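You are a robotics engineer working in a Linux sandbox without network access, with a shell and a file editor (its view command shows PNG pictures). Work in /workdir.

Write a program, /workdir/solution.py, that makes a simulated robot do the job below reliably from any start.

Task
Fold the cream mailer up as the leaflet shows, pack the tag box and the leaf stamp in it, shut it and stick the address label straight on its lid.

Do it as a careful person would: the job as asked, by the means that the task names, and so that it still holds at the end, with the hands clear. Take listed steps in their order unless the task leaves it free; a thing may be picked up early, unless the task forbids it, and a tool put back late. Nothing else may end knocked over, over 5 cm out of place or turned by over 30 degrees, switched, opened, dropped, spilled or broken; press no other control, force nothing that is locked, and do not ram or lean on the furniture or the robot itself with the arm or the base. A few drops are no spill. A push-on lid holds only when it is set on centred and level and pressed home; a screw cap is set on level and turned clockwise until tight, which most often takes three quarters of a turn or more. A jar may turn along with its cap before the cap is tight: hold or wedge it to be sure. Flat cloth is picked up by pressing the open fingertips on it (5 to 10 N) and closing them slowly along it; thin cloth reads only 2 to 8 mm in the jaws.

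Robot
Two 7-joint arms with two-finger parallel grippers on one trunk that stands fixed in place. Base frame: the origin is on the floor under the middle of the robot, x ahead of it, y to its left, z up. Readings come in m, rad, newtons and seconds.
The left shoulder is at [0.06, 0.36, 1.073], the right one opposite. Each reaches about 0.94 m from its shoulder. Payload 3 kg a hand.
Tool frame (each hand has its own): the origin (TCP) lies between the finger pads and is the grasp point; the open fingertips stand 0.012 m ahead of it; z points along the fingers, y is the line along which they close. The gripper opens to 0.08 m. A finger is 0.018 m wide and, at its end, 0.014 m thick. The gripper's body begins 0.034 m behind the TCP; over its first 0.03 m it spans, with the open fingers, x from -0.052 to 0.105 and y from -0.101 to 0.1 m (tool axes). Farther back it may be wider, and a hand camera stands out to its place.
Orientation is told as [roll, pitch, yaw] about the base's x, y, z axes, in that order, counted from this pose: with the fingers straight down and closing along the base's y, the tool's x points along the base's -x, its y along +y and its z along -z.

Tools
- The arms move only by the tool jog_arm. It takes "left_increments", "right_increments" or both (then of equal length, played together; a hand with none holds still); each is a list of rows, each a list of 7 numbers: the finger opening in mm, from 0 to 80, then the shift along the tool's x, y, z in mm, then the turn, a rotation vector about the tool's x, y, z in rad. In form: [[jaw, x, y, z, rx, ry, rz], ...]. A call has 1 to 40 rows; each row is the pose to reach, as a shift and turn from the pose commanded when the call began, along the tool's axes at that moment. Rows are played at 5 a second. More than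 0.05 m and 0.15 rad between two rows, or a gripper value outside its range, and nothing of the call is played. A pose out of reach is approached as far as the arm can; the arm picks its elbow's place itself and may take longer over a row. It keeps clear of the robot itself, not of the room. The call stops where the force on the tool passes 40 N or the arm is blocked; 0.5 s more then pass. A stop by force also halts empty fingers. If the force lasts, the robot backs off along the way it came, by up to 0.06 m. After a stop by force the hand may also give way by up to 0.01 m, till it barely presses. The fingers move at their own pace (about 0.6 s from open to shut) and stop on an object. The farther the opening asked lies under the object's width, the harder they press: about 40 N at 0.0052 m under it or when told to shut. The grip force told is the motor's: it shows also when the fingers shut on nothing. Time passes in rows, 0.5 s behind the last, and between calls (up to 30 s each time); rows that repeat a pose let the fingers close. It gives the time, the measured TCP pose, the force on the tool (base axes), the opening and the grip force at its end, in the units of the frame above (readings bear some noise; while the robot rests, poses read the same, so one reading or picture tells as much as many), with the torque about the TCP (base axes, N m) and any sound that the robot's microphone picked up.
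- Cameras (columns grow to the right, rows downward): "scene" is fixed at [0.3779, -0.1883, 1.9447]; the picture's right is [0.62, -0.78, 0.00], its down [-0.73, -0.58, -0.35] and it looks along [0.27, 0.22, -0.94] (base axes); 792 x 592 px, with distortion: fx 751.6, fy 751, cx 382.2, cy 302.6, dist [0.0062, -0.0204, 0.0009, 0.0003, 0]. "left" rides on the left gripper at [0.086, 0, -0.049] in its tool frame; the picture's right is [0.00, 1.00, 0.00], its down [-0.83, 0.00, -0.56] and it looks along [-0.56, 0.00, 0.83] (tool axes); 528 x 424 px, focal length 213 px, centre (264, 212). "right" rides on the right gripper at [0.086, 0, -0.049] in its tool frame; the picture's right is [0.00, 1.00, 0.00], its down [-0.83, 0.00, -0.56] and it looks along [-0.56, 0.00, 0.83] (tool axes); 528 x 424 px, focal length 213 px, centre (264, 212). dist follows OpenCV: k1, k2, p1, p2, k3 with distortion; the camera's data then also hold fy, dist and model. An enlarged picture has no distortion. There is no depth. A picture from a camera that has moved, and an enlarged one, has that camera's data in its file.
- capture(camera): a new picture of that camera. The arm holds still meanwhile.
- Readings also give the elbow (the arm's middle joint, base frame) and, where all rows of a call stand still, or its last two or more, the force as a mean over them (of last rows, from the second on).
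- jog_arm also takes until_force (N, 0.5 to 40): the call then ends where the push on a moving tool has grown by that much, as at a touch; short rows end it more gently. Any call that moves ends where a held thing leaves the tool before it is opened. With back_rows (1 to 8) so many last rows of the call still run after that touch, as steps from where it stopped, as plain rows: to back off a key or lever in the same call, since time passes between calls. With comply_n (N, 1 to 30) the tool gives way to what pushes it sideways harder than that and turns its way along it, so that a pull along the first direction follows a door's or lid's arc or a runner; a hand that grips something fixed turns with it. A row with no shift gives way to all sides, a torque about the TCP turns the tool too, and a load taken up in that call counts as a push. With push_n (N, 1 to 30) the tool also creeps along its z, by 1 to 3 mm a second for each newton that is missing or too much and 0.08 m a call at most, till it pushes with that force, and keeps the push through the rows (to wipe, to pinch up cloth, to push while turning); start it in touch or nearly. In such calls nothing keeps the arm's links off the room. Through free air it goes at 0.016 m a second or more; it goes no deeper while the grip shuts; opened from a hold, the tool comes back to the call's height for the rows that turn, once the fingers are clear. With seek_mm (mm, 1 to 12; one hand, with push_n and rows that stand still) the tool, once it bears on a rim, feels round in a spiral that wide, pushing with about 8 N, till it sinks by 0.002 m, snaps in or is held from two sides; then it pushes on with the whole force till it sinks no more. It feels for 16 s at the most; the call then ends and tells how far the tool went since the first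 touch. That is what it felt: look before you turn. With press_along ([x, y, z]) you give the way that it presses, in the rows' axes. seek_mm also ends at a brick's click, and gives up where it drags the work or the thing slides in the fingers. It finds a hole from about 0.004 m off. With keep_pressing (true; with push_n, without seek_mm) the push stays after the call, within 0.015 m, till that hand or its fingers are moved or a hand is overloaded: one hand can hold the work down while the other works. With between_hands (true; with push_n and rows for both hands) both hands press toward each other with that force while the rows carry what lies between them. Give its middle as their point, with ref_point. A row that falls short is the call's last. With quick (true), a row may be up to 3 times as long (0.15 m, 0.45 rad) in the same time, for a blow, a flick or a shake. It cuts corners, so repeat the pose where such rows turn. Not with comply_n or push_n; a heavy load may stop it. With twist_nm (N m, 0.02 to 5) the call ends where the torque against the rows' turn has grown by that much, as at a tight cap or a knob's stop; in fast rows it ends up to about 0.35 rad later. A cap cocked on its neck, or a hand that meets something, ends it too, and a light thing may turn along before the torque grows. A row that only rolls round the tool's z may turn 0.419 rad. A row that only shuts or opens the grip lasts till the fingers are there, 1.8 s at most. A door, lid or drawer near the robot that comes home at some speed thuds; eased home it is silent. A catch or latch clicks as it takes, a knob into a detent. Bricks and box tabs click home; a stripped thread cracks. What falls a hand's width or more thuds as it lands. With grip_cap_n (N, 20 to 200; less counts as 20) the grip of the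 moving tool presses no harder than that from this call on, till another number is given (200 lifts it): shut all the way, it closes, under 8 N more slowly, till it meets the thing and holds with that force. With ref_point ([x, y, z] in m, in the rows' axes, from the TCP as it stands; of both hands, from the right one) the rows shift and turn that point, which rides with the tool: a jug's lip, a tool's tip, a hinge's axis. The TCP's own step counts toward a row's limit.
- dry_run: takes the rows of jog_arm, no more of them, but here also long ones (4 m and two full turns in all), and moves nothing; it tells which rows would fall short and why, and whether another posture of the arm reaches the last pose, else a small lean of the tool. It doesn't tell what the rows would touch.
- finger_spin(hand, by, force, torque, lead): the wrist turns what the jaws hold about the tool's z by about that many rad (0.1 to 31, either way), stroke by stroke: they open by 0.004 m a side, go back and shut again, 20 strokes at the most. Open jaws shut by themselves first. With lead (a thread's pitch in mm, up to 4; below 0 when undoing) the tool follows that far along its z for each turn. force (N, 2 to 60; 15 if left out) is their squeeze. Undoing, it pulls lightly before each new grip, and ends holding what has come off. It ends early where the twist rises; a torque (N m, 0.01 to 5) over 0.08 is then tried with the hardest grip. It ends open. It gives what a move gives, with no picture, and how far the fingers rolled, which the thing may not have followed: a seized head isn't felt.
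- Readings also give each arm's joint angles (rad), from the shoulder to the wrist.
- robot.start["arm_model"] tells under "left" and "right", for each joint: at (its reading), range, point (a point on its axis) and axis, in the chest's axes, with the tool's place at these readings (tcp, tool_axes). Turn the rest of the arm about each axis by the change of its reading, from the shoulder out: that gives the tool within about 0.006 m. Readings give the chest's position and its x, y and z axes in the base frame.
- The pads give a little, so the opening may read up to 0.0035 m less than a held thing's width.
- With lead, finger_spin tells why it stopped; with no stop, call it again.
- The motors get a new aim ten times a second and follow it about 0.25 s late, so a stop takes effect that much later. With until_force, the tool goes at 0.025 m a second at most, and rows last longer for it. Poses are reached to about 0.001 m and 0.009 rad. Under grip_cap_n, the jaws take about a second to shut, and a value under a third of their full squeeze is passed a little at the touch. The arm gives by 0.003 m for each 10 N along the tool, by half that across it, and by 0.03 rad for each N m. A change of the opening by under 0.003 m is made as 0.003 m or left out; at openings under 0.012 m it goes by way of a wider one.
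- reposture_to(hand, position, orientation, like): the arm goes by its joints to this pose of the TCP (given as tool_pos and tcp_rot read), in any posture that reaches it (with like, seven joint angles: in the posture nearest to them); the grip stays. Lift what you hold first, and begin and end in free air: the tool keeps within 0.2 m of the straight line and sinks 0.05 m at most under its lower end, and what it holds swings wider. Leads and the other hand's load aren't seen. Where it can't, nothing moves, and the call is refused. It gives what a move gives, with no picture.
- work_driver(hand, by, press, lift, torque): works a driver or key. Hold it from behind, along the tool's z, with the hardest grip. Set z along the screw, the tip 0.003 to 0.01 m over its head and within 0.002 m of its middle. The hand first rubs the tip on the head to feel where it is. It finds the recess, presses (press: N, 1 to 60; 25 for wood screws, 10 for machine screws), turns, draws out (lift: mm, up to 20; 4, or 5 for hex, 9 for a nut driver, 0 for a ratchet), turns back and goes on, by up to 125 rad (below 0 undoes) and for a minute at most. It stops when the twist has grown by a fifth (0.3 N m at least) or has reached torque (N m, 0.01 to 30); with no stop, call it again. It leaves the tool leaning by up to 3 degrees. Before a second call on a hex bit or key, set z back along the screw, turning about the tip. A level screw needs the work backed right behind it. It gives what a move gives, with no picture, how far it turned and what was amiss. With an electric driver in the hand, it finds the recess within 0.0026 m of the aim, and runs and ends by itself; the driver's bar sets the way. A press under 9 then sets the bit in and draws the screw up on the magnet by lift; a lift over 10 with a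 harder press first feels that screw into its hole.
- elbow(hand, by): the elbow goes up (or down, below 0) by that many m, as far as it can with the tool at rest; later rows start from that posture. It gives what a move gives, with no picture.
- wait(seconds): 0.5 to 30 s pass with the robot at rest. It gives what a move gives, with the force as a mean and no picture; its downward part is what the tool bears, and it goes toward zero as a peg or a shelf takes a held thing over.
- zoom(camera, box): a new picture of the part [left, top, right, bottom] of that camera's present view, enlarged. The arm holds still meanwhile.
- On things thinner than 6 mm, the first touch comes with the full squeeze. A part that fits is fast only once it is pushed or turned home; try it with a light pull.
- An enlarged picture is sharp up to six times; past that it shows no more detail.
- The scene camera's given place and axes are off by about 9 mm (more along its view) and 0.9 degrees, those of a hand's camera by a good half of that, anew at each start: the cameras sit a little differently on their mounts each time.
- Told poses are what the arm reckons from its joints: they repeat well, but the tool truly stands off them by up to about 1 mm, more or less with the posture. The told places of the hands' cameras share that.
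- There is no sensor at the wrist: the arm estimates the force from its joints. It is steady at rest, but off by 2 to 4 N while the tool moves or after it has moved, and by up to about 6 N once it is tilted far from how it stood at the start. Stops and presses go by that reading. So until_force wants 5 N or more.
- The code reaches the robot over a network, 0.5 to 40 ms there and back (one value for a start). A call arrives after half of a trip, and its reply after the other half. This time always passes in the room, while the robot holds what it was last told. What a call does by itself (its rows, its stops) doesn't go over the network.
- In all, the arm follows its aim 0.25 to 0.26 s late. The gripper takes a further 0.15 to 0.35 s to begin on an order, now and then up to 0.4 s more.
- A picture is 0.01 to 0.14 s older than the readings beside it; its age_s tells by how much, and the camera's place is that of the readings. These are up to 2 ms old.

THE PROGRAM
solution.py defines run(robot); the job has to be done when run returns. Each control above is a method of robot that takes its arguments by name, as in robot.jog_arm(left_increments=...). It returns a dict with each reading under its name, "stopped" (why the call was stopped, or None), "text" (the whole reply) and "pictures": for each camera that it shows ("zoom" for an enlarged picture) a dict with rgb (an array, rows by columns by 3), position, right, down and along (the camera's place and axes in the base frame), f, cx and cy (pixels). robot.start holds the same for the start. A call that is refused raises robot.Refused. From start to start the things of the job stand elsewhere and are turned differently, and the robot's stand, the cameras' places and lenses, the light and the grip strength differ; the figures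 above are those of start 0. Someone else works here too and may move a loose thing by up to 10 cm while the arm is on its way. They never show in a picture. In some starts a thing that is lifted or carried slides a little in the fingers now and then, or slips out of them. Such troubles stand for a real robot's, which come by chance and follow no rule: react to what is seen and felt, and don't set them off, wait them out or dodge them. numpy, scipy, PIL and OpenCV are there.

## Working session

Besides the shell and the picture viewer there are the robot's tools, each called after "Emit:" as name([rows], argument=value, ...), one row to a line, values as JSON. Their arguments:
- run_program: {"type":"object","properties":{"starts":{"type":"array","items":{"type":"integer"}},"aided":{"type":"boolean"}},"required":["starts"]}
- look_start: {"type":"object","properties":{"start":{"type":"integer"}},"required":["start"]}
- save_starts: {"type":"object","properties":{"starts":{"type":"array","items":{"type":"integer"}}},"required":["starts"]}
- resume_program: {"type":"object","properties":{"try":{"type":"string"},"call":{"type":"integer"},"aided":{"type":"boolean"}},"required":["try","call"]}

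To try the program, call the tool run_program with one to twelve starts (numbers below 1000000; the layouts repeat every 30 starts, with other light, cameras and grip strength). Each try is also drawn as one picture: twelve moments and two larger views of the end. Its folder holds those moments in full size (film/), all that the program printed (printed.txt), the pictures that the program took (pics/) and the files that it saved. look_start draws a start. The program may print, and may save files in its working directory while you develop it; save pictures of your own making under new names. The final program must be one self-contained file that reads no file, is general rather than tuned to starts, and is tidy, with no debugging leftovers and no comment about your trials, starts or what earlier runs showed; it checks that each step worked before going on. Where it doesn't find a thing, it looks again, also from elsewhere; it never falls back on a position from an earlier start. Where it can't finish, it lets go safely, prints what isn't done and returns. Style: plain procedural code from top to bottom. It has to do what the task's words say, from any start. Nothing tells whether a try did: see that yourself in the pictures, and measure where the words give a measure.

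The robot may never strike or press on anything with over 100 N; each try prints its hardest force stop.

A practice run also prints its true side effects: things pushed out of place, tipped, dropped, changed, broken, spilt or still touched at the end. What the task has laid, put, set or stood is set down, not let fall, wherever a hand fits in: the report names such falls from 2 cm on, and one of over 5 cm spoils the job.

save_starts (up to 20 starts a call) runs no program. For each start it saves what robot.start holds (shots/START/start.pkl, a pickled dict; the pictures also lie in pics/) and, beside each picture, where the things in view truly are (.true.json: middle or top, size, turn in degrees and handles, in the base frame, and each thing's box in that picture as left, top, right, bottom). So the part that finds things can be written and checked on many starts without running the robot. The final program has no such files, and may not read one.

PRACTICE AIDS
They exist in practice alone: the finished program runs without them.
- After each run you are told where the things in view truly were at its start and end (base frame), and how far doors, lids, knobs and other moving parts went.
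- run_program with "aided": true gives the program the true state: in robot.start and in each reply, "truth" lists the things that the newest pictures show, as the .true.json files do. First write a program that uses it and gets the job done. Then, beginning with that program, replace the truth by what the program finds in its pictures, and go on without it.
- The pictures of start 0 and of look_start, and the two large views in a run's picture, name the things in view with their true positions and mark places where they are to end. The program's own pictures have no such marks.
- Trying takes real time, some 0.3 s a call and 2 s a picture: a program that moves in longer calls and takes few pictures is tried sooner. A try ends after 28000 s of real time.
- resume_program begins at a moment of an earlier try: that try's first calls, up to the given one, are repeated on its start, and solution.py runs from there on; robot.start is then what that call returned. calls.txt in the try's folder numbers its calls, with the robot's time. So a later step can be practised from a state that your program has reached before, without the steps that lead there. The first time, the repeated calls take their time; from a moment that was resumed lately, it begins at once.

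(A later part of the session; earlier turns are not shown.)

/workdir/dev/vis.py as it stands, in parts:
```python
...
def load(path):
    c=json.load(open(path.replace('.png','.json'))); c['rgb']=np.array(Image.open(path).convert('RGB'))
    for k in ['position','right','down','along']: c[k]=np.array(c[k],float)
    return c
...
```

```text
truly, at the end (base frame, m): cream mailer middle [0.595, 0.325, 0.741], turned -114.0 degrees; tag box middle [0.61, 0.34, 0.751], turned -21.0 degrees; cream mailer inside top [0.598, 0.323, 0.743], turned -114.0 degrees; leaf stamp middle [0.51, 0.003, 0.749], turned -91.0 degrees; address label middle [0.678, -0.222, 0.824], turned -92.0 degrees; cream mailer right lid wing middle [0.574, 0.221, 0.847], turned to -5.6 degrees (shut 90.0, open 0.0); cream mailer left lid wing middle [0.657, 0.411, 0.847], turned to -5.3 degrees (shut 90.0, open 0.0); felt pad middle [0.626, 0.563, 0.764], turned -89.0 degrees; red leaf blotter middle [0.725, 0.563, 0.764], turned -90.0 degrees; wing nut middle [0.63, 0.692, 0.758], turned 0.0 degrees; cream mailer right wall top middle [0.559, 0.242, 0.8], turned to 91.6 degrees (shut 90.0, open 0.0); cream mailer left wall top middle [0.631, 0.408, 0.8], turned to 92.2 degrees (shut 90.0, open 0.0); cream mailer tuck flap middle [0.565, 0.338, 0.908], turned to 0.9 degrees (shut 90.0, open 0.0); steel washer middle [0.63, 0.749, 0.76], turned -90.0 degrees; green leaf blotter middle [0.823, 0.563, 0.764], turned -90.0 degrees; cream mailer right outer wall middle [0.557, 0.239, 0.771], turned to 89.5 degrees (shut 90.0, open 0.0)
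truly, parts that move: cream mailer front wall turns from 90 (shut) to 0 (open) degrees: 0 at the start, -0.8 to 146.7 on the way, 90.3 at the end; cream mailer left front ear turns from 90 (shut) to 0 (open) degrees: -0 at the start, -27.9 to 150.2 on the way, 89.5 at the end; cream mailer left outer wall turns from 90 (shut) to 0 (open) degrees: -0 at the start, -0.1 to 90.5 on the way, 89.5 at the end; cream mailer right front ear turns from 90 (shut) to 0 (open) degrees: -0 at the start, -27.9 to 152.3 on the way, 89.5 at the end; cream mailer left wall top turns from 90 (shut) to 0 (open) degrees: 0 at the start, -2.5 to 92.2 on the way, 92.2 at the end; cream mailer left inner wall turns from 90 (shut) to 0 (open) degrees: 0 at the start, 0 to 126.7 on the way, 87.1 at the end; cream mailer right outer wall turns from 90 (shut) to 0 (open) degrees: -0 at the start, -0.1 to 90.5 on the way, 89.5 at the end; cream mailer back wall turns from 90 (shut) to 0 (open) degrees: -0 at the start, -0 to 90.4 on the way, 90.4 at the end
Starting a step afresh: the mailer is not where it was.
Stopped: the mailer is not where it was. Not done: pack the leaf stamp; fold the tuck flap; fold the left wing; fold the right wing; shut the lid; stick the label on; check the box

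start 322: the program ran to its end; ended at 1011 s after 534 calls; force stops 4, the hardest at 47 N; side effects: none; picture: runs/066_start322/film.png
truly, at the start (base frame, m): cream mailer middle [0.516, 0.194, 0.741], turned -103.0 degrees; tag box middle [0.51, -0.171, 0.757], turned -4.0 degrees; cream mailer inside top [0.52, 0.193, 0.743], turned -103.0 degrees; leaf stamp middle [0.504, -0.271, 0.758], turned -90.0 degrees; address label middle [0.638, -0.23, 0.824], turned -94.0 degrees; cream mailer left outer wall middle [0.544, 0.314, 0.741], turned to -0.0 degrees (shut 90.0, open 0.0); cream mailer left back ear middle [0.627, 0.287, 0.741], turned to 0.0 degrees (shut 90.0, open 0.0); cream mailer left wall top middle [0.551, 0.346, 0.741], turned to 0.0 degrees (shut 90.0, open 0.0); cream mailer back wall middle [0.602, 0.174, 0.741], turned to -0.0 degrees (shut 90.0, open 0.0); label feeder middle [0.688, -0.233, 0.786], turned -94.0 degrees; cream mailer left inner wall middle [0.559, 0.377, 0.741], turned to 0.0 degrees (shut 90.0, open 0.0); cream mailer left front ear middle [0.457, 0.327, 0.741], turned to -0.0 degrees (shut 90.0, open 0.0); cream mailer front wall middle [0.43, 0.214, 0.741], turned to 0.0 degrees (shut 90.0, open 0.0); cream mailer left lid wing middle [0.711, 0.255, 0.741], turned to 0.0 degrees (shut 90.0, open 0.0); cream mailer lid middle [0.687, 0.154, 0.741], turned to -0.0 degrees (shut 90.0, open 0.0); brown project board middle [0.602, -0.227, 0.744], turned -94.0 degrees
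truly, at the end (base frame, m): address label middle [0.523, 0.123, 0.8], turned -91.0 degrees; cream mailer right wall top middle [0.523, 0.051, 0.801], turned to 85.7 degrees (shut 90.0, open 0.0); cream mailer left wall top middle [0.524, 0.231, 0.801], turned to 86.6 degrees (shut 90.0, open 0.0); cream mailer right outer wall middle [0.523, 0.047, 0.771], turned to 89.5 degrees (shut 90.0, open 0.0); cream mailer left outer wall middle [0.524, 0.234, 0.771], turned to 89.5 degrees (shut 90.0, open 0.0); cream mailer right inner wall middle [0.523, 0.054, 0.772], turned to 93.6 degrees (shut 90.0, open 0.0); felt pad middle [0.577, 0.563, 0.764], turned -90.0 degrees; cream mailer right lid wing middle [0.523, 0.059, 0.776], turned to 90.4 degrees (shut 90.0, open 0.0); cream mailer left inner wall middle [0.524, 0.227, 0.772], turned to 92.7 degrees (shut 90.0, open 0.0); cream mailer left lid wing middle [0.525, 0.222, 0.776], turned to 92.3 degrees (shut 90.0, open 0.0); brown project board middle [0.603, -0.228, 0.744], turned -94.0 degrees; label feeder middle [0.685, -0.213, 0.786], turned -101.0 degrees; red leaf blotter middle [0.675, 0.563, 0.764], turned -90.0 degrees; cream mailer lid middle [0.524, 0.141, 0.798], turned to 91.5 degrees (shut 90.0, open 0.0); cream mailer front wall middle [0.464, 0.141, 0.771], turned to 89.4 degrees (shut 90.0, open 0.0); cream mailer tuck flap middle [0.467, 0.141, 0.77], turned to 88.0 degrees (shut 90.0, open 0.0)
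truly, parts that move: cream mailer left outer wall turns from 90 (shut) to 0 (open) degrees: -0 at the start, -0.1 to 90.5 on the way, 89.5 at the end; cream mailer left back ear turns from 90 (shut) to 0 (open) degrees: 0 at the start, 0 to 154 on the way, 89.5 at the end; cream mailer left wall top turns from 90 (shut) to 0 (open) degrees: 0 at the start, -2.3 to 89.9 on the way, 86.6 at the end; cream mailer back wall turns from 90 (shut) to 0 (open) degrees: -0 at the start, -0 to 91.3 on the way, 90.8 at the end; cream mailer left inner wall turns from 90 (shut) to 0 (open) degrees: 0 at the start, 0 to 127 on the way, 92.7 at the end; cream mailer left front ear turns from 90 (shut) to 0 (open) degrees: -0 at the start, -26.6 to 151 on the way, 89.5 at the end; cream mailer front wall turns from 90 (shut) to 0 (open) degrees: 0 at the start, 0 to 145.8 on the way, 89.4 at the end; cream mailer left lid wing turns from 90 (shut) to 0 (open) degrees: 0 at the start, 0 to 157.3 on the way, 92.3 at the end
Starting a step afresh: the label is not in the fingers.

start 328: the program ran to its end; ended at 997 s after 520 calls; force stops 2, the hardest at 42 N; side effects: none; picture: runs/066_start328/film.png
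truly, at the start (base frame, m): cream mailer middle [0.58, 0.137, 0.741], turned -100.0 degrees; tag box middle [0.538, -0.241, 0.757], turned 5.0 degrees; cream mailer inside top [0.583, 0.136, 0.743], turned -100.0 degrees; leaf stamp middle [0.547, -0.34, 0.758], turned -81.0 degrees; address label middle [0.673, -0.279, 0.824], turned -85.0 degrees; brown project board middle [0.637, -0.282, 0.744], turned -85.0 degrees; label feeder middle [0.723, -0.275, 0.786], turned -85.0 degrees; cream mailer back wall middle [0.667, 0.121, 0.741], turned to -0.0 degrees (shut 90.0, open 0.0); cream mailer left outer wall middle [0.602, 0.258, 0.741], turned to -0.0 degrees (shut 90.0, open 0.0); cream mailer left back ear middle [0.686, 0.235, 0.741], turned to 0.0 degrees (shut 90.0, open 0.0); cream mailer front wall middle [0.493, 0.153, 0.741], turned to 0.0 degrees (shut 90.0, open 0.0); cream mailer left wall top middle [0.608, 0.29, 0.741], turned to 0.0 degrees (shut 90.0, open 0.0); cream mailer left front ear middle [0.515, 0.267, 0.741], turned to -0.0 degrees (shut 90.0, open 0.0); cream mailer lid middle [0.752, 0.105, 0.741], turned to -0.0 degrees (shut 90.0, open 0.0); cream mailer right outer wall middle [0.557, 0.016, 0.741], turned to -0.0 degrees (shut 90.0, open 0.0); cream mailer right back ear middle [0.644, 0.007, 0.741], turned to 0.0 degrees (shut 90.0, open 0.0)
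truly, at the end (base frame, m): address label middle [0.525, 0.113, 0.8], turned -88.0 degrees; cream mailer right wall top middle [0.525, 0.042, 0.801], turned to 86.5 degrees (shut 90.0, open 0.0); cream mailer left wall top middle [0.523, 0.223, 0.801], turned to 86.6 degrees (shut 90.0, open 0.0); cream mailer right outer wall middle [0.525, 0.039, 0.771], turned to 89.5 degrees (shut 90.0, open 0.0); cream mailer left outer wall middle [0.523, 0.226, 0.771], turned to 89.5 degrees (shut 90.0, open 0.0); cream mailer right inner wall middle [0.525, 0.046, 0.772], turned to 92.8 degrees (shut 90.0, open 0.0); cream mailer right lid wing middle [0.525, 0.052, 0.776], turned to 92.7 degrees (shut 90.0, open 0.0); cream mailer left inner wall middle [0.523, 0.219, 0.772], turned to 92.7 degrees (shut 90.0, open 0.0); cream mailer left lid wing middle [0.524, 0.214, 0.776], turned to 92.0 degrees (shut 90.0, open 0.0); felt pad middle [0.627, 0.513, 0.764], turned -90.0 degrees; brown project board middle [0.637, -0.282, 0.744], turned -85.0 degrees; cream mailer lid middle [0.525, 0.133, 0.798], turned to 91.5 degrees (shut 90.0, open 0.0); cream mailer front wall middle [0.465, 0.132, 0.771], turned to 89.4 degrees (shut 90.0, open 0.0); cream mailer tuck flap middle [0.468, 0.132, 0.77], turned to 88.0 degrees (shut 90.0, open 0.0); label feeder middle [0.723, -0.275, 0.786], turned -85.0 degrees; red leaf blotter middle [0.725, 0.513, 0.764], turned -90.0 degrees
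truly, parts that move: cream mailer back wall turns from 90 (shut) to 0 (open) degrees: -0 at the start, -0 to 91.3 on the way, 90.8 at the end; cream mailer left outer wall turns from 90 (shut) to 0 (open) degrees: -0 at the start, -0.1 to 90.5 on the way, 89.5 at the end; cream mailer left back ear turns from 90 (shut) to 0 (open) degrees: 0 at the start, 0 to 154 on the way, 89.5 at the end; cream mailer front wall turns from 90 (shut) to 0 (open) degrees: 0 at the start, -0.1 to 146.8 on the way, 89.4 at the end; cream mailer left wall top turns from 90 (shut) to 0 (open) degrees: 0 at the start, -2.5 to 90.2 on the way, 86.6 at the end; cream mailer left front ear turns from 90 (shut) to 0 (open) degrees: -0 at the start, -27.9 to 151.1 on the way, 89.5 at the end; cream mailer lid turns from 90 (shut) to 0 (open) degrees: -0 at the start, -3.1 to 91.5 on the way, 91.5 at the end; cream mailer right outer wall turns from 90 (shut) to 0 (open) degrees: -0 at the start, -0.1 to 90.5 on the way, 89.5 at the end

start 300: the program ran to its end; ended at 938 s after 490 calls; force stops 0; side effects: none; picture: runs/066_start300/film.png
truly, at the start (base frame, m): cream mailer middle [0.639, 0.223, 0.741], turned -91.0 degrees; tag box middle [0.802, -0.265, 0.757], turned 175.0 degrees; cream mailer inside top [0.643, 0.223, 0.743], turned -91.0 degrees; leaf stamp middle [0.811, -0.166, 0.758], turned 89.0 degrees; address label middle [0.676, -0.203, 0.824], turned 85.0 degrees; label feeder middle [0.626, -0.199, 0.786], turned 85.0 degrees; cream mailer front wall middle [0.551, 0.225, 0.741], turned to 0.0 degrees (shut 90.0, open 0.0); cream mailer left front ear middle [0.554, 0.341, 0.741], turned to -0.0 degrees (shut 90.0, open 0.0);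 cream mailer left outer wall middle [0.642, 0.346, 0.741], turned to -0.0 degrees (shut 90.0, open 0.0); cream mailer left wall top middle [0.643, 0.379, 0.741], turned to 0.0 degrees (shut 90.0, open 0.0); cream mailer right front ear middle [0.549, 0.109, 0.741], turned to -0.0 degrees (shut 90.0, open 0.0); brown project board middle [0.712, -0.207, 0.744], turned 85.0 degrees; cream mailer left inner wall middle [0.643, 0.411, 0.741], turned to 0.0 degrees (shut 90.0, open 0.0); cream mailer right outer wall middle [0.636, 0.1, 0.741], turned to -0.0 degrees (shut 90.0, open 0.0); cream mailer back wall middle [0.727, 0.221, 0.741], turned to -0.0 degrees (shut 90.0, open 0.0); cream mailer left back ear middle [0.729, 0.337, 0.741], turned to 0.0 degrees (shut 90.0, open 0.0)
truly, at the end (base frame, m): cream mailer middle [0.528, 0.144, 0.741], turned -89.0 degrees; address label middle [0.527, 0.123, 0.8], turned 92.0 degrees; label feeder middle [0.626, -0.199, 0.786], turned 85.0 degrees; cream mailer right wall top middle [0.529, 0.054, 0.801], turned to 86.4 degrees (shut 90.0, open 0.0); cream mailer left wall top middle [0.527, 0.234, 0.801], turned to 87.3 degrees (shut 90.0, open 0.0); cream mailer right outer wall middle [0.529, 0.05, 0.771], turned to 89.5 degrees (shut 90.0, open 0.0); cream mailer left outer wall middle [0.527, 0.237, 0.771], turned to 89.5 degrees (shut 90.0, open 0.0); cream mailer right inner wall middle [0.529, 0.057, 0.772], turned to 92.9 degrees (shut 90.0, open 0.0); cream mailer right lid wing middle [0.529, 0.062, 0.776], turned to 91.9 degrees (shut 90.0, open 0.0); cream mailer left inner wall middle [0.527, 0.23, 0.772], turned to 91.9 degrees (shut 90.0, open 0.0); cream mailer left lid wing middle [0.528, 0.226,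 0.776], turned to 90.5 degrees (shut 90.0, open 0.0); cream mailer lid middle [0.529, 0.144, 0.798], turned to 91.5 degrees (shut 90.0, open 0.0); brown project board middle [0.712, -0.207, 0.744], turned 85.0 degrees; cream mailer front wall middle [0.468, 0.143, 0.771], turned to 89.4 degrees (shut 90.0, open 0.0); cream mailer tuck flap middle [0.472, 0.143, 0.77], turned to 88.0 degrees (shut 90.0, open 0.0); felt pad middle [0.677, 0.613, 0.764], turned -90.0 degrees
truly, parts that move: cream mailer front wall turns from 90 (shut) to 0 (open) degrees: 0 at the start, -1.4 to 147 on the way, 89.4 at the end; cream mailer left front ear turns from 90 (shut) to 0 (open) degrees: -0 at the start, -28 to 152.7 on the way, 89.5 at the end; cream mailer left outer wall turns from 90 (shut) to 0 (open) degrees: -0 at the start, -0.2 to 90.5 on the way, 89.5 at the end; cream mailer left wall top turns from 90 (shut) to 0 (open) degrees: 0 at the start, -2.1 to 90.9 on the way, 87.3 at the end; cream mailer right front ear turns from 90 (shut) to 0 (open) degrees: -0 at the start, -28 to 151.2 on the way, 89.5 at the end; cream mailer left inner wall turns from 90 (shut) to 0 (open) degrees: 0 at the start, 0 to 129.2 on the way, 91.9 at the end; cream mailer right outer wall turns from 90 (shut) to 0 (open) degrees: -0 at the start, -0.2 to 90.5 on the way, 89.5 at the end; cream mailer back wall turns from 90 (shut) to 0 (open) degrees: -0 at the start, -0.4 to 91.3 on the way, 90.8 at the end

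start 329: the program ran to its end; ended at 529 s after 280 calls; force stops 2, the hardest at 44 N; side effects: none; picture: runs/066_start329/film.png
truly, at the start (base frame, m): cream mailer middle [0.652, 0.299, 0.741], turned -60.0 degrees; tag box middle [0.614, -0.077, 0.757], turned -4.0 degrees; cream mailer inside top [0.656, 0.301, 0.743], turned -60.0 degrees; leaf stamp middle [0.607, -0.176, 0.758], turned -90.0 degrees; address label middle [0.741, -0.136, 0.824], turned -94.0 degrees; label feeder middle [0.791, -0.139, 0.786], turned -94.0 degrees; brown project board middle [0.705, -0.133, 0.744], turned -94.0 degrees; cream mailer left front ear middle [0.519, 0.357, 0.741], turned to -0.0 degrees (shut 90.0, open 0.0); cream mailer front wall middle [0.576, 0.255, 0.741], turned to 0.0 degrees (shut 90.0, open 0.0); cream mailer left outer wall middle [0.591, 0.406, 0.741], turned to -0.0 degrees (shut 90.0, open 0.0); cream mailer left wall top middle [0.575, 0.435, 0.741], turned to 0.0 degrees (shut 90.0, open 0.0); cream mailer left inner wall middle [0.559, 0.463, 0.741], turned to 0.0 degrees (shut 90.0, open 0.0); cream mailer right inner wall middle [0.746, 0.136, 0.741], turned to 0.0 degrees (shut 90.0, open 0.0); cream mailer right front ear middle [0.635, 0.155, 0.741], turned to -0.0 degrees (shut 90.0, open 0.0); cream mailer right wall top middle [0.73, 0.164, 0.741], turned to 0.0 degrees (shut 90.0, open 0.0); cream mailer left back ear middle [0.67, 0.444, 0.741], turned to 0.0 degrees (shut 90.0, open 0.0)
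truly, at the end (base frame, m): cream mailer middle [0.525, 0.261, 0.741], turned -107.0 degrees; tag box middle [0.614, -0.077, 0.757], turned -4.0 degrees; cream mailer inside top [0.529, 0.26, 0.743], turned -107.0 degrees; leaf stamp middle [0.607, -0.176, 0.758], turned -90.0 degrees; address label middle [0.741, -0.136, 0.824], turned -94.0 degrees; cream mailer left front ear middle [0.518, 0.357, 0.771], turned to 90.6 degrees (shut 90.0, open 0.0); cream mailer left back ear middle [0.608, 0.331, 0.78], turned to 89.5 degrees (shut 90.0, open 0.0); cream mailer left inner wall middle [0.577, 0.435, 0.761], turned to 40.1 degrees (shut 90.0, open 0.0); cream mailer left outer wall middle [0.56, 0.379, 0.742], turned to 0.0 degrees (shut 90.0, open 0.0); cream mailer front wall middle [0.467, 0.279, 0.771], turned to 86.9 degrees (shut 90.0, open 0.0); cream mailer left lid wing middle [0.689, 0.321, 0.826], turned to 0.2 degrees (shut 90.0, open 0.0); cream mailer left wall top middle [0.57, 0.411, 0.742], turned to 1.1 degrees (shut 90.0, open 0.0); cream mailer lid middle [0.659, 0.221, 0.825], turned to 0.5 degrees (shut 90.0, open 0.0); cream mailer back wall middle [0.601, 0.239, 0.763], turned to 45.8 degrees (shut 90.0, open 0.0); cream mailer tuck flap middle [0.714, 0.205, 0.886], turned to 0.0 degrees (shut 90.0, open 0.0); cream mailer right front ear middle [0.467, 0.186, 0.771], turned to 91.6 degrees (shut 90.0, open 0.0)
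truly, parts that move: cream mailer left front ear turns from 90 (shut) to 0 (open) degrees: -0 at the start, -25.7 to 152.3 on the way, 90.6 at the end; cream mailer front wall turns from 90 (shut) to 0 (open) degrees: 0 at the start, -0.8 to 145.5 on the way, 86.9 at the end; cream mailer left outer wall turns from 90 (shut) to 0 (open) degrees: -0 at the start, -0.1 to 0.3 on the way, 0 at the end; cream mailer left wall top turns from 90 (shut) to 0 (open) degrees: 0 at the start, 0 to 4.2 on the way, 1.1 at the end; cream mailer left inner wall turns from 90 (shut) to 0 (open) degrees: 0 at the start, 0 to 74.7 on the way, 40.1 at the end; cream mailer right inner wall turns from 90 (shut) to 0 (open) degrees: 0 at the start, 0 to 74.2 on the way, 39.9 at the end; cream mailer right front ear turns from 90 (shut) to 0 (open) degrees: -0 at the start, -25.7 to 155 on the way, 91.6 at the end; cream mailer right wall top turns from 90 (shut) to 0 (open) degrees: 0 at the start, 0 to 5.1 on the way, 0.3 at the end
Starting a step afresh: the inner wall is not in the fingers.
Stopped: the front wall is not in the fingers. Not done: raise the back wall and lock the left side; lock the right side; pack the tag box; pack the leaf stamp; fold the tuck flap; fold the left wing; fold the right wing; shut the lid; stick the label on; check the box

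start 317: the program ran to its end; ended at 972 s after 511 calls; force stops 0; side effects: none; picture: runs/066_start317/film.png
truly, at the start (base frame, m): cream mailer middle [0.658, 0.192, 0.741], turned -64.0 degrees; tag box middle [0.632, -0.18, 0.757], turned 1.0 degrees; cream mailer inside top [0.661, 0.194, 0.743], turned -64.0 degrees; leaf stamp middle [0.633, -0.28, 0.758], turned -85.0 degrees; address label middle [0.763, -0.229, 0.824], turned -89.0 degrees; brown project board middle [0.727, -0.229, 0.744], turned -89.0 degrees; cream mailer left outer wall middle [0.604, 0.302, 0.741], turned to -0.0 degrees (shut 90.0, open 0.0); cream mailer left wall top middle [0.589, 0.332, 0.741], turned to 0.0 degrees (shut 90.0, open 0.0); cream mailer left front ear middle [0.528, 0.258, 0.741], turned to -0.0 degrees (shut 90.0, open 0.0); label feeder middle [0.813, -0.228, 0.786], turned -89.0 degrees; cream mailer front wall middle [0.579, 0.153, 0.741], turned to 0.0 degrees (shut 90.0, open 0.0); cream mailer left back ear middle [0.685, 0.335, 0.741], turned to 0.0 degrees (shut 90.0, open 0.0); cream mailer back wall middle [0.737, 0.231, 0.741], turned to -0.0 degrees (shut 90.0, open 0.0); cream mailer left inner wall middle [0.575, 0.361, 0.741], turned to 0.0 degrees (shut 90.0, open 0.0); cream mailer right outer wall middle [0.712, 0.082, 0.741], turned to -0.0 degrees (shut 90.0, open 0.0); cream mailer left lid wing middle [0.77, 0.363, 0.741], turned to 0.0 degrees (shut 90.0, open 0.0)
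truly, at the end (base frame, m): address label middle [0.516, 0.121, 0.8], turned -91.0 degrees; cream mailer right wall top middle [0.516, 0.049, 0.801], turned to 85.5 degrees (shut 90.0, open 0.0); cream mailer left wall top middle [0.521, 0.229, 0.801], turned to 86.7 degrees (shut 90.0, open 0.0); cream mailer right outer wall middle [0.516, 0.046, 0.771], turned to 89.5 degrees (shut 90.0, open 0.0); cream mailer left outer wall middle [0.521, 0.233, 0.771], turned to 89.5 degrees (shut 90.0, open 0.0); cream mailer right inner wall middle [0.516, 0.053, 0.772], turned to 93.8 degrees (shut 90.0, open 0.0); cream mailer right lid wing middle [0.517, 0.058, 0.776], turned to 93.3 degrees (shut 90.0, open 0.0); cream mailer left inner wall middle [0.521, 0.225, 0.772], turned to 92.6 degrees (shut 90.0, open 0.0); cream mailer left lid wing middle [0.521, 0.22, 0.776], turned to 93.2 degrees (shut 90.0, open 0.0); cream mailer lid middle [0.519, 0.139, 0.798], turned to 91.5 degrees (shut 90.0, open 0.0); felt pad middle [0.677, 0.563, 0.764], turned -90.0 degrees; cream mailer front wall middle [0.459, 0.141, 0.771], turned to 89.4 degrees (shut 90.0, open 0.0); cream mailer tuck flap middle [0.462, 0.141, 0.77], turned to 88.0 degrees (shut 90.0, open 0.0); cream mailer back wall middle [0.577, 0.138, 0.771], turned to 90.8 degrees (shut 90.0, open 0.0); brown project board middle [0.727, -0.229, 0.744], turned -89.0 degrees; red leaf blotter middle [0.775, 0.563, 0.764], turned -90.0 degrees
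truly, parts that move: cream mailer left outer wall turns from 90 (shut) to 0 (open) degrees: -0 at the start, -0.2 to 90.5 on the way, 89.5 at the end; cream mailer left wall top turns from 90 (shut) to 0 (open) degrees: 0 at the start, -2.2 to 90.6 on the way, 86.7 at the end; cream mailer left front ear turns from 90 (shut) to 0 (open) degrees: -0 at the start, -27.8 to 152.8 on the way, 89.5 at the end; cream mailer front wall turns from 90 (shut) to 0 (open) degrees: 0 at the start, -1.8 to 146.3 on the way, 89.4 at the end; cream mailer left back ear turns from 90 (shut) to 0 (open) degrees: 0 at the start, -0.2 to 152.6 on the way, 89.5 at the end; cream mailer back wall turns from 90 (shut) to 0 (open) degrees: -0 at the start, -0.3 to 91.3 on the way, 90.8 at the end; cream mailer left inner wall turns from 90 (shut) to 0 (open) degrees: 0 at the start, 0 to 129.1 on the way, 92.6 at the end; cream mailer right outer wall turns from 90 (shut) to 0 (open) degrees: -0 at the start, -0.1 to 90.6 on the way, 89.5 at the end

start 326: the program ran to its end; ended at 1117 s after 620 calls; force stops 4, the hardest at 44 N; side effects: none; picture: runs/066_start326/film.png
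truly, at the start (base frame, m): cream mailer middle [0.454, 0.276, 0.741], turned -77.0 degrees; tag box middle [0.515, -0.066, 0.757], turned 0.0 degrees; cream mailer inside top [0.458, 0.277, 0.743], turned -77.0 degrees; leaf stamp middle [0.514, -0.166, 0.758], turned -86.0 degrees; address label middle [0.645, -0.117, 0.824], turned -90.0 degrees; label feeder middle [0.695, -0.117, 0.786], turned -90.0 degrees; brown project board middle [0.609, -0.117, 0.744], turned -90.0 degrees; cream mailer back wall middle [0.541, 0.295, 0.741], turned to -0.0 degrees (shut 90.0, open 0.0); cream mailer left back ear middle [0.514, 0.408, 0.741], turned to 0.0 degrees (shut 90.0, open 0.0); cream mailer left outer wall middle [0.428, 0.396, 0.741], turned to -0.0 degrees (shut 90.0, open 0.0); cream mailer lid middle [0.626, 0.314, 0.741], turned to -0.0 degrees (shut 90.0, open 0.0); cream mailer front wall middle [0.368, 0.257, 0.741], turned to -0.0 degrees (shut 90.0, open 0.0); cream mailer right back ear middle [0.565, 0.181, 0.741], turned to 0.0 degrees (shut 90.0, open 0.0); cream mailer left wall top middle [0.42, 0.428, 0.741], turned to 0.0 degrees (shut 90.0, open 0.0); cream mailer right outer wall middle [0.481, 0.156, 0.741], turned to -0.0 degrees (shut 90.0, open 0.0); cream mailer left lid wing middle [0.604, 0.415, 0.741], turned to 0.0 degrees (shut 90.0, open 0.0)
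truly, at the end (base frame, m): address label middle [0.524, 0.208, 0.8], turned -89.0 degrees; cream mailer right wall top middle [0.523, 0.137, 0.801], turned to 86.2 degrees (shut 90.0, open 0.0); cream mailer left wall top middle [0.523, 0.317, 0.801], turned to 86.7 degrees (shut 90.0, open 0.0); felt pad middle [0.527, 0.663, 0.764], turned -90.0 degrees; cream mailer right outer wall middle [0.523, 0.134, 0.771], turned to 89.5 degrees (shut 90.0, open 0.0); cream mailer left outer wall middle [0.523, 0.321, 0.771], turned to 89.5 degrees (shut 90.0, open 0.0); brown project board middle [0.609, -0.117, 0.744], turned -90.0 degrees; cream mailer right inner wall middle [0.523, 0.141, 0.772], turned to 93.1 degrees (shut 90.0, open 0.0); cream mailer right lid wing middle [0.524, 0.145, 0.776], turned to 90.2 degrees (shut 90.0, open 0.0); cream mailer left inner wall middle [0.523, 0.314, 0.772], turned to 92.6 degrees (shut 90.0, open 0.0); cream mailer left lid wing middle [0.524, 0.309, 0.776], turned to 91.5 degrees (shut 90.0, open 0.0); label feeder middle [0.695, -0.117, 0.786], turned -90.0 degrees; red leaf blotter middle [0.625, 0.663, 0.764], turned -90.0 degrees; cream mailer lid middle [0.524, 0.227, 0.798], turned to 91.5 degrees (shut 90.0, open 0.0); cream mailer front wall middle [0.464, 0.227, 0.771], turned to 89.4 degrees (shut 90.0, open 0.0); cream mailer tuck flap middle [0.467, 0.227, 0.77], turned to 88.0 degrees (shut 90.0, open 0.0)
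truly, parts that move: cream mailer back wall turns from 90 (shut) to 0 (open) degrees: -0 at the start, -0.1 to 91.3 on the way, 90.8 at the end; cream mailer left back ear turns from 90 (shut) to 0 (open) degrees: 0 at the start, 0 to 153.8 on the way, 89.5 at the end; cream mailer left outer wall turns from 90 (shut) to 0 (open) degrees: -0 at the start, -0.1 to 90.5 on the way, 89.5 at the end; cream mailer lid turns from 90 (shut) to 0 (open) degrees: -0 at the start, -3.1 to 91.5 on the way, 91.5 at the end; cream mailer front wall turns from 90 (shut) to 0 (open) degrees: -0 at the start, -0 to 140.7 on the way, 89.4 at the end; cream mailer right back ear turns from 90 (shut) to 0 (open) degrees: 0 at the start, 0 to 151.9 on the way, 89.5 at the end; cream mailer left wall top turns from 90 (shut) to 0 (open) degrees: 0 at the start, -2.6 to 90.1 on the way, 86.7 at the end; cream mailer right outer wall turns from 90 (shut) to 0 (open) degrees: -0 at the start, -0.1 to 90.5 on the way, 89.5 at the end
```

```bash
cd /workdir; cp solution.py v/solution_066.py
ls runs/066_start321; ls runs/066_start321/pics | tail -30; tail -75 runs/066_start321/calls.txt | cut -c1-200
```

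```text
calls.txt
film
film.png
pics
printed.txt
solution.py
392_right.json
392_right.png
395_right.json
395_right.png
398_right.json
398_right.png
404_right.json
404_right.png
409_right.json
409_right.png
412_right.json
412_right.png
415_right.json
415_right.png
418_right.json
418_right.png
421_right.json
421_right.png
427_right.json
427_right.png
429_right.json
429_right.png
436_left.json
436_left.png
438_left.json
438_left.png
440_left.json
440_left.png
442_left.json
442_left.png
324 623.9 s jog_arm
325 626.4 s jog_arm
326 627.1 s reposture_to
327 627.8 s jog_arm
328 627.9 s capture
329 629.4 s jog_arm
330 630.1 s jog_arm
331 630.1 s capture
332 631.6 s jog_arm
333 632.8 s jog_arm
334 632.8 s capture
335 636.8 s jog_arm
336 639.4 s jog_arm
337 641.2 s jog_arm
338 642.7 s jog_arm
339 645.5 s jog_arm
340 645.5 s capture
341 648.0 s jog_arm
342 649.1 s jog_arm
343 650.4 s jog_arm
344 651.6 s jog_arm
345 652.9 s jog_arm
346 652.9 s capture
347 657.3 s jog_arm
348 658.1 s jog_arm
349 658.1 s capture
350 659.6 s jog_arm
351 660.9 s jog_arm
352 660.9 s capture
353 663.8 s jog_arm
354 666.3 s jog_arm
355 668.4 s jog_arm
356 669.9 s jog_arm
357 672.4 s jog_arm
358 672.4 s capture
359 674.9 s jog_arm
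360 675.6 s jog_arm
361 677.0 s jog_arm
362 677.1 s capture
363 681.3 s jog_arm
364 682.0 s jog_arm
365 682.0 s capture
366 683.5 s jog_arm
367 684.2 s jog_arm
368 684.2 s capture
369 686.2 s jog_arm
370 686.9 s jog_arm
371 686.9 s capture
372 688.5 s jog_arm
373 689.6 s jog_arm
374 689.6 s capture
375 692.7 s jog_arm
376 693.8 s jog_arm
377 695.1 s jog_arm
378 696.9 s jog_arm
379 697.6 s reposture_to
380 697.6 s capture
381 701.0 s jog_arm
382 701.0 s capture
383 704.1 s jog_arm
384 705.4 s jog_arm
385 707.1 s jog_arm
386 710.7 s jog_arm
387 714.0 s jog_arm
388 714.0 s capture
389 717.6 s jog_arm
390 717.6 s capture
391 721.6 s jog_arm
392 721.6 s capture
393 727.3 s jog_arm
394 727.3 s capture
395 730.5 s jog_arm
396 731.9 s jog_arm
397 733.6 s jog_arm
398 735.1 s jog_arm
```

View /workdir/runs/066_start321/film.png

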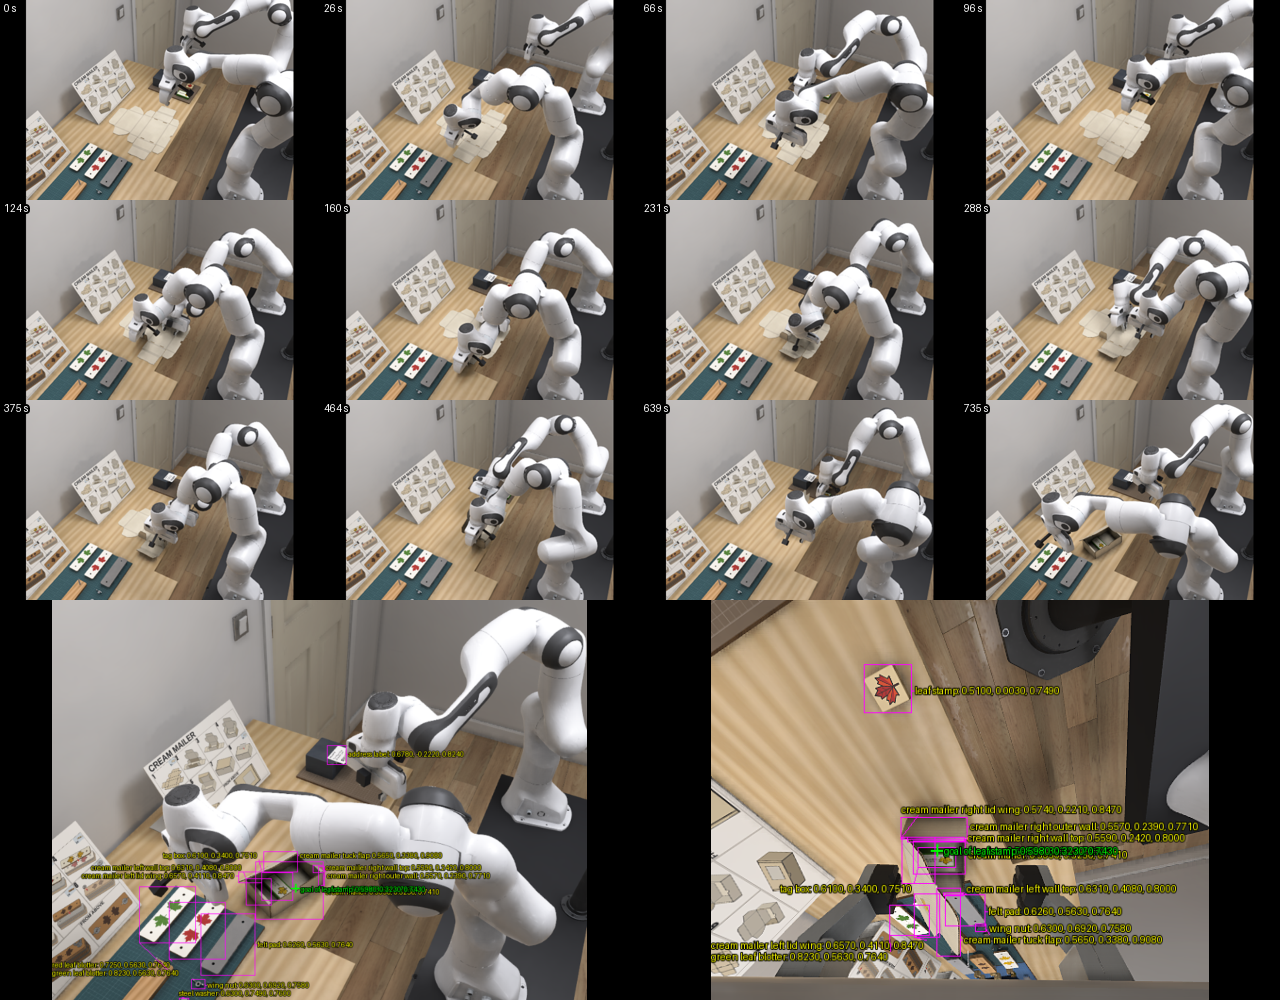

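```bash
cd /workdir; cat > dev/sheet.py <<'E'
import sys,glob,json,numpy as np
from PIL import Image,ImageDraw
run,a,b=sys.argv[1],int(sys.argv[2]),int(sys.argv[3]); cols=int(sys.argv[4]) if len(sys.argv)>4 else 4
fs=[f for f in sorted(glob.glob(f'/workdir/runs/{run}/pics/*.png')) if a<=int(f.split('/')[-1].split('_')[0])<=b]
W_=1900//cols; H=W_*424//528
im=Image.new('RGB',(W_*cols,H*((len(fs)+cols-1)//cols)))
for k,f in enumerate(fs):
    t=Image.open(f).convert('RGB').resize((W_,H)); d=json.load(open(f[:-4]+'.json'))
    pos=d.get('position') or d.get('camera',{}).get('position')
    ImageDraw.Draw(t).text((4,4),f.split('/')[-1][:-4]+' '+(str(np.round(np.array(pos)*1000).astype(int)) if pos else ''),fill=(255,255,0),font_size=16)
    im.paste(t,(k%cols*W_,k//cols*H))
im.save('/workdir/v/a.png')
E
python3 dev/sheet.py 066_start321 384 442 5
```

```text
(no output)
```

View /workdir/v/a.png

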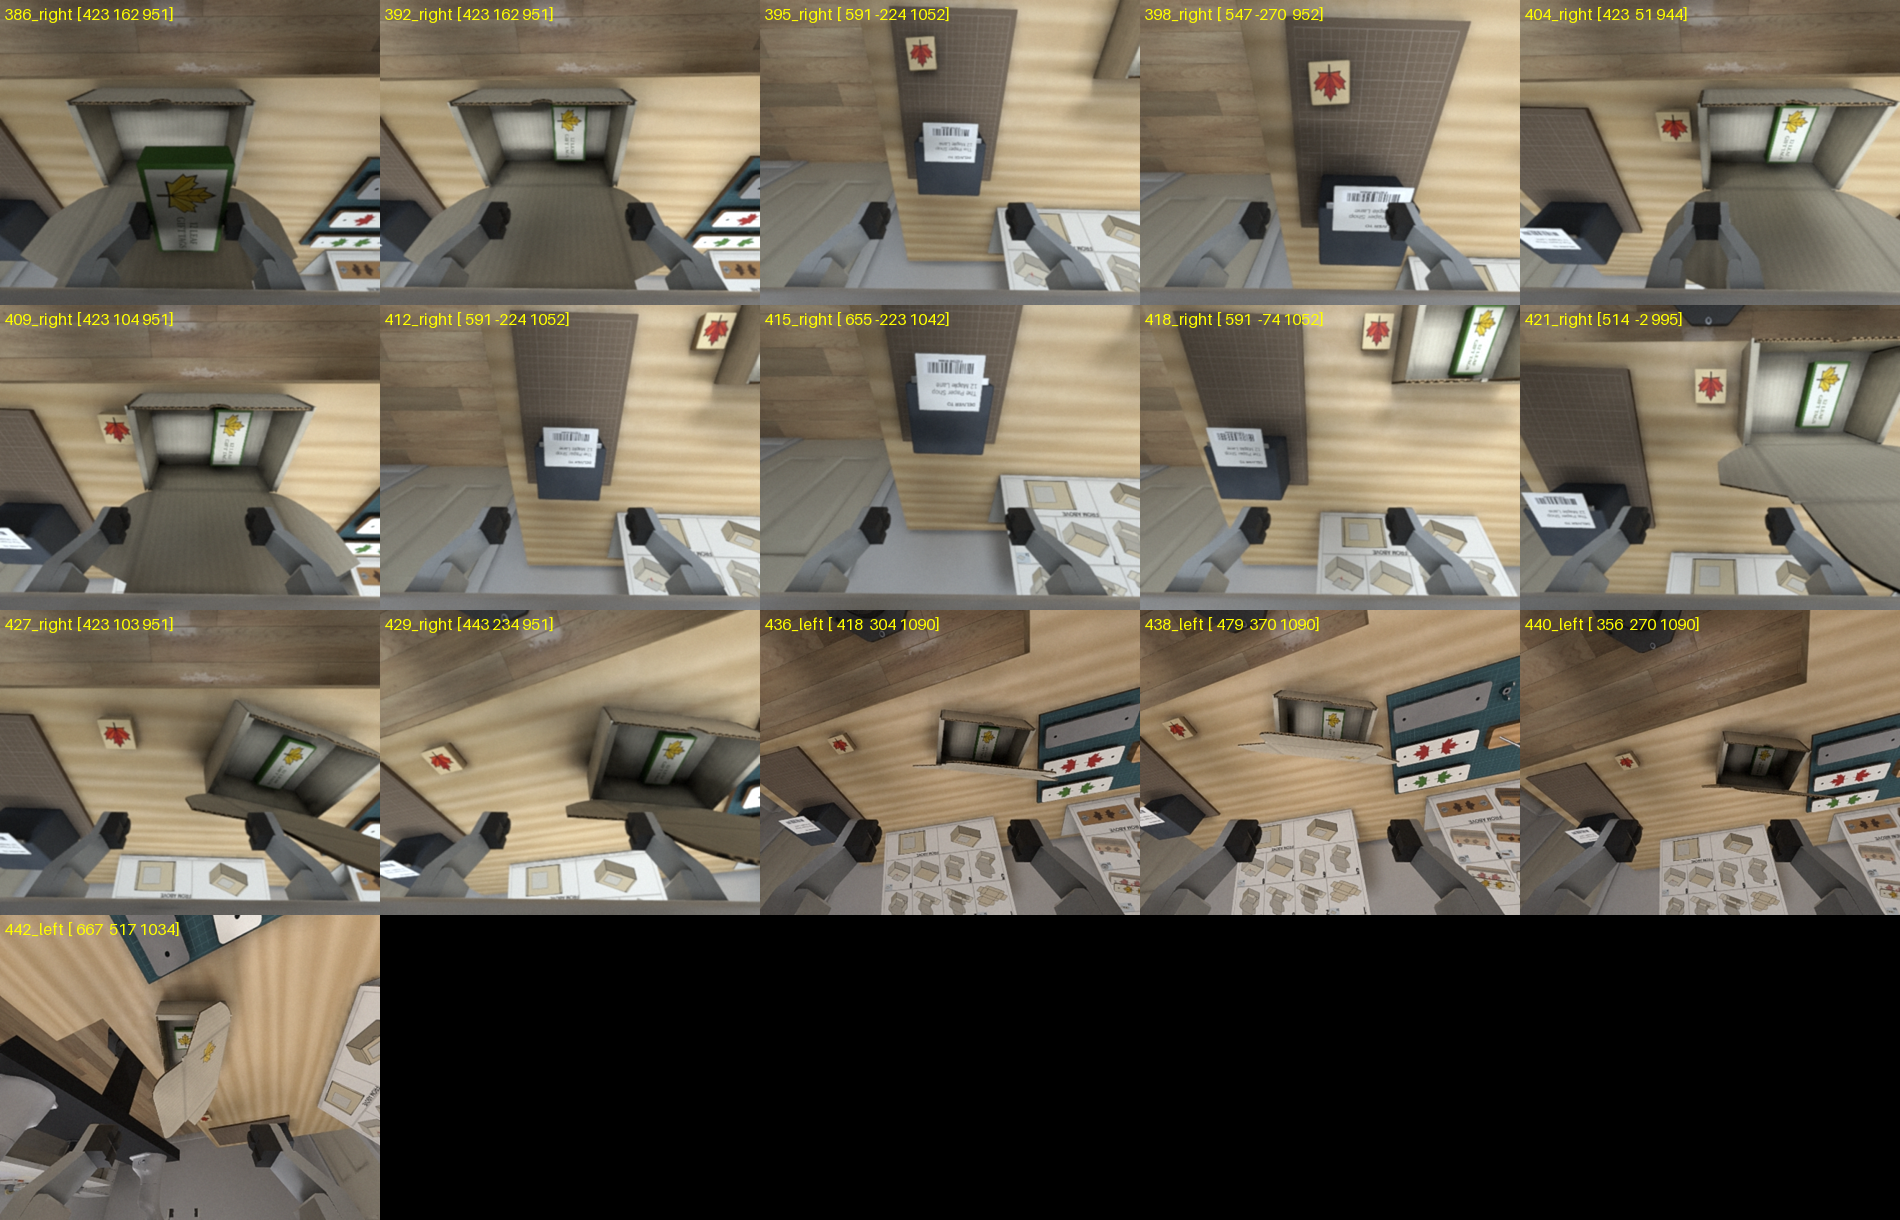

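```bash
cd /workdir; ls runs/066_start329/pics | grep png | tail -12 | tr '\n' ' '; tail -62 runs/066_start329/calls.txt | tr '\n' ';' ; n=$(ls runs/066_start329/pics | grep png | tail -8 | head -1 | cut -d_ -f1); python3 dev/sheet.py 066_start329 $n 999 4
```

```text
193_right.png 207_left.png 216_left.png 231_left.png 239_right.png 247_right.png 255_left.png 263_left.png 270_left.png 298_left.png 309_left.png 313_left.png 219 424.1 s jog_arm;220 428.4 s jog_arm;221 438.9 s wait;222 442.0 s jog_arm;223 443.4 s jog_arm;224 443.4 s capture;225 445.8 s jog_arm;226 446.7 s jog_arm;227 448.2 s jog_arm;228 449.9 s jog_arm;229 451.0 s jog_arm;230 452.3 s jog_arm;231 452.3 s capture;232 456.8 s jog_arm;233 457.7 s jog_arm;234 459.2 s jog_arm;235 460.7 s jog_arm;236 463.8 s jog_arm;237 467.4 s wait;238 468.7 s jog_arm;239 471.1 s jog_arm;240 472.5 s jog_arm;241 476.8 s jog_arm;242 480.3 s wait;243 481.6 s jog_arm;244 482.5 s jog_arm;245 484.6 s jog_arm;246 486.4 s jog_arm;247 488.1 s jog_arm;248 489.4 s jog_arm;249 491.5 s jog_arm;250 492.6 s jog_arm;251 493.3 s jog_arm;252 494.9 s jog_arm;253 496.2 s jog_arm;254 496.9 s jog_arm;255 497.9 s jog_arm;256 498.7 s elbow;257 498.8 s capture;258 500.4 s jog_arm;259 502.3 s jog_arm;260 503.2 s jog_arm;261 504.5 s jog_arm;262 505.9 s jog_arm;263 506.6 s jog_arm;264 508.0 s jog_arm;265 510.3 s jog_arm;266 511.0 s jog_arm;267 512.2 s jog_arm;268 512.2 s capture;269 515.5 s jog_arm;270 516.4 s jog_arm;271 516.4 s capture;272 519.9 s jog_arm;273 520.9 s jog_arm;274 521.7 s jog_arm;275 523.2 s jog_arm;276 524.0 s jog_arm;277 525.3 s jog_arm;278 526.0 s jog_arm;279 527.2 s jog_arm;280 528.9 s jog_arm;
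```

View /workdir/v/a.png

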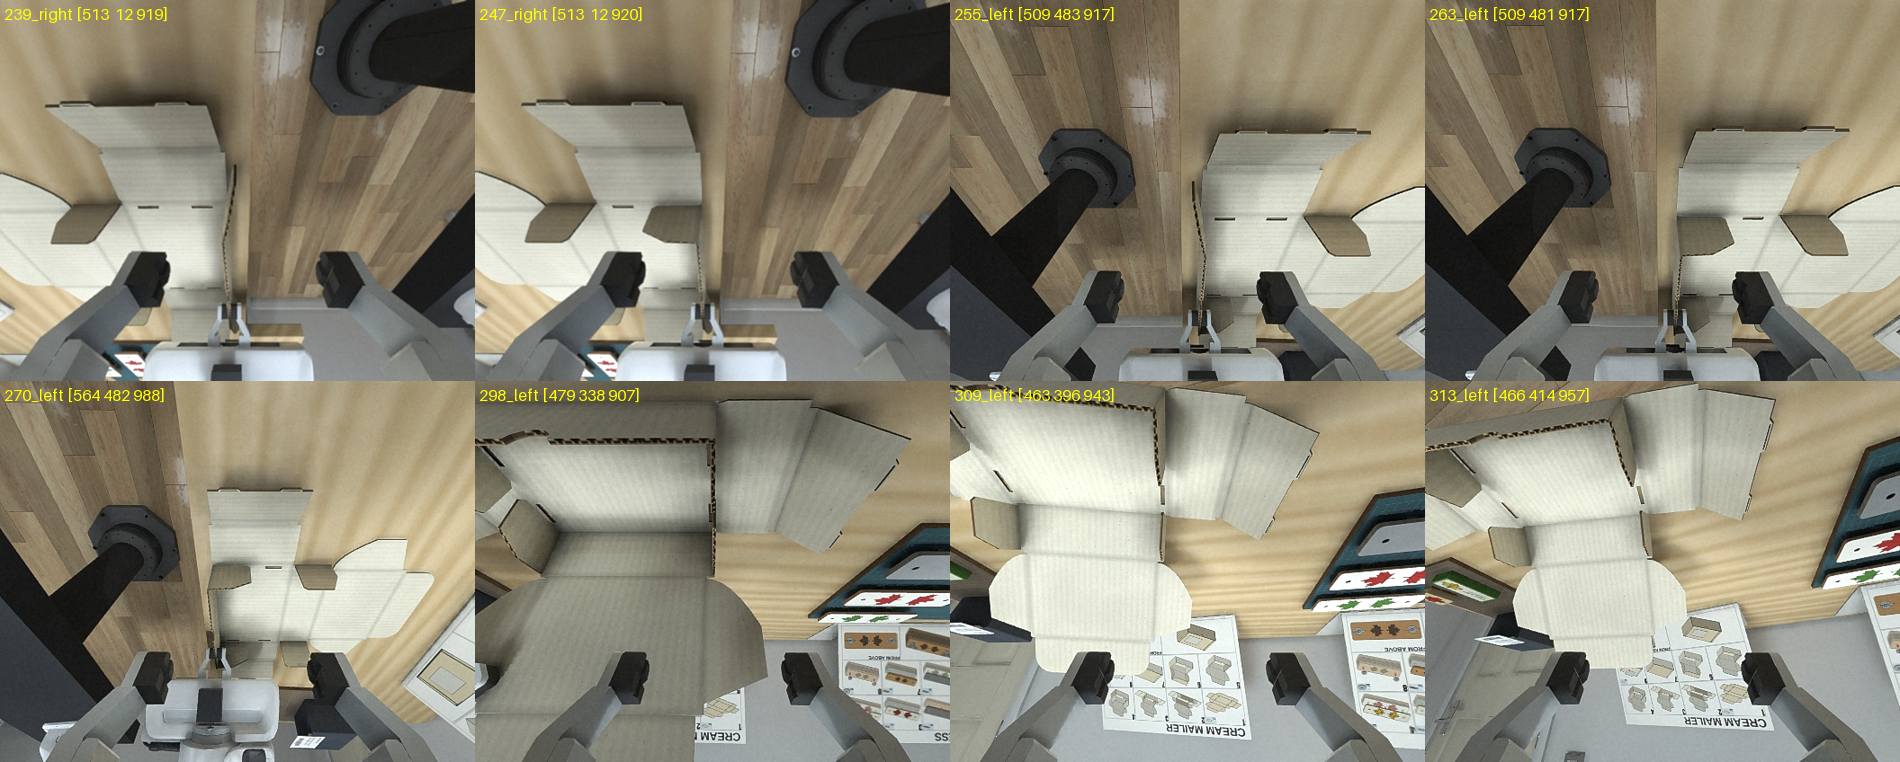

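```bash
cd /workdir; tail -110 runs/066_start322/calls.txt | head -75 | tr '\n' ';' ; n=$(ls runs/066_start322/pics | grep png | tail -12 | head -1 | cut -d_ -f1); python3 dev/sheet.py 066_start322 $n 999 4
```

```text
425 818.7 s jog_arm;426 821.2 s jog_arm;427 825.8 s jog_arm;428 837.3 s wait;429 840.2 s jog_arm;430 843.0 s jog_arm;431 844.7 s jog_arm;432 844.7 s capture;433 849.2 s jog_arm;434 850.2 s jog_arm;435 852.3 s jog_arm;436 856.2 s jog_arm;437 856.2 s capture;438 857.1 s capture;439 858.0 s capture;440 861.0 s jog_arm;441 862.1 s jog_arm;442 865.7 s jog_arm;443 869.1 s jog_arm;444 870.4 s jog_arm;445 871.9 s jog_arm;446 873.8 s jog_arm;447 880.4 s wait;448 881.5 s jog_arm;449 883.4 s jog_arm;450 883.4 s capture;451 887.6 s jog_arm;452 888.3 s jog_arm;453 888.3 s capture;454 889.9 s jog_arm;455 891.0 s jog_arm;456 891.0 s capture;457 897.0 s jog_arm;458 898.5 s jog_arm;459 899.7 s jog_arm;460 901.0 s jog_arm;461 903.9 s jog_arm;462 905.0 s jog_arm;463 905.1 s capture;464 908.7 s jog_arm;465 909.6 s jog_arm;466 909.7 s capture;467 912.0 s jog_arm;468 913.2 s jog_arm;469 914.9 s jog_arm;470 916.3 s jog_arm;471 917.6 s jog_arm;472 919.5 s jog_arm;473 920.3 s reposture_to;474 924.4 s jog_arm;475 925.1 s reposture_to;476 928.5 s jog_arm;477 928.5 s capture;478 932.9 s jog_arm;479 932.9 s capture;480 935.6 s jog_arm;481 939.0 s jog_arm;482 939.7 s jog_arm;483 939.7 s capture;484 941.3 s jog_arm;485 942.4 s jog_arm;486 942.5 s capture;487 948.4 s jog_arm;488 949.9 s jog_arm;489 951.0 s jog_arm;490 952.2 s jog_arm;491 955.1 s jog_arm;492 957.0 s jog_arm;493 957.0 s capture;494 960.5 s jog_arm;495 961.4 s jog_arm;496 961.5 s capture;497 963.2 s jog_arm;498 964.0 s jog_arm;499 966.5 s jog_arm;
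```

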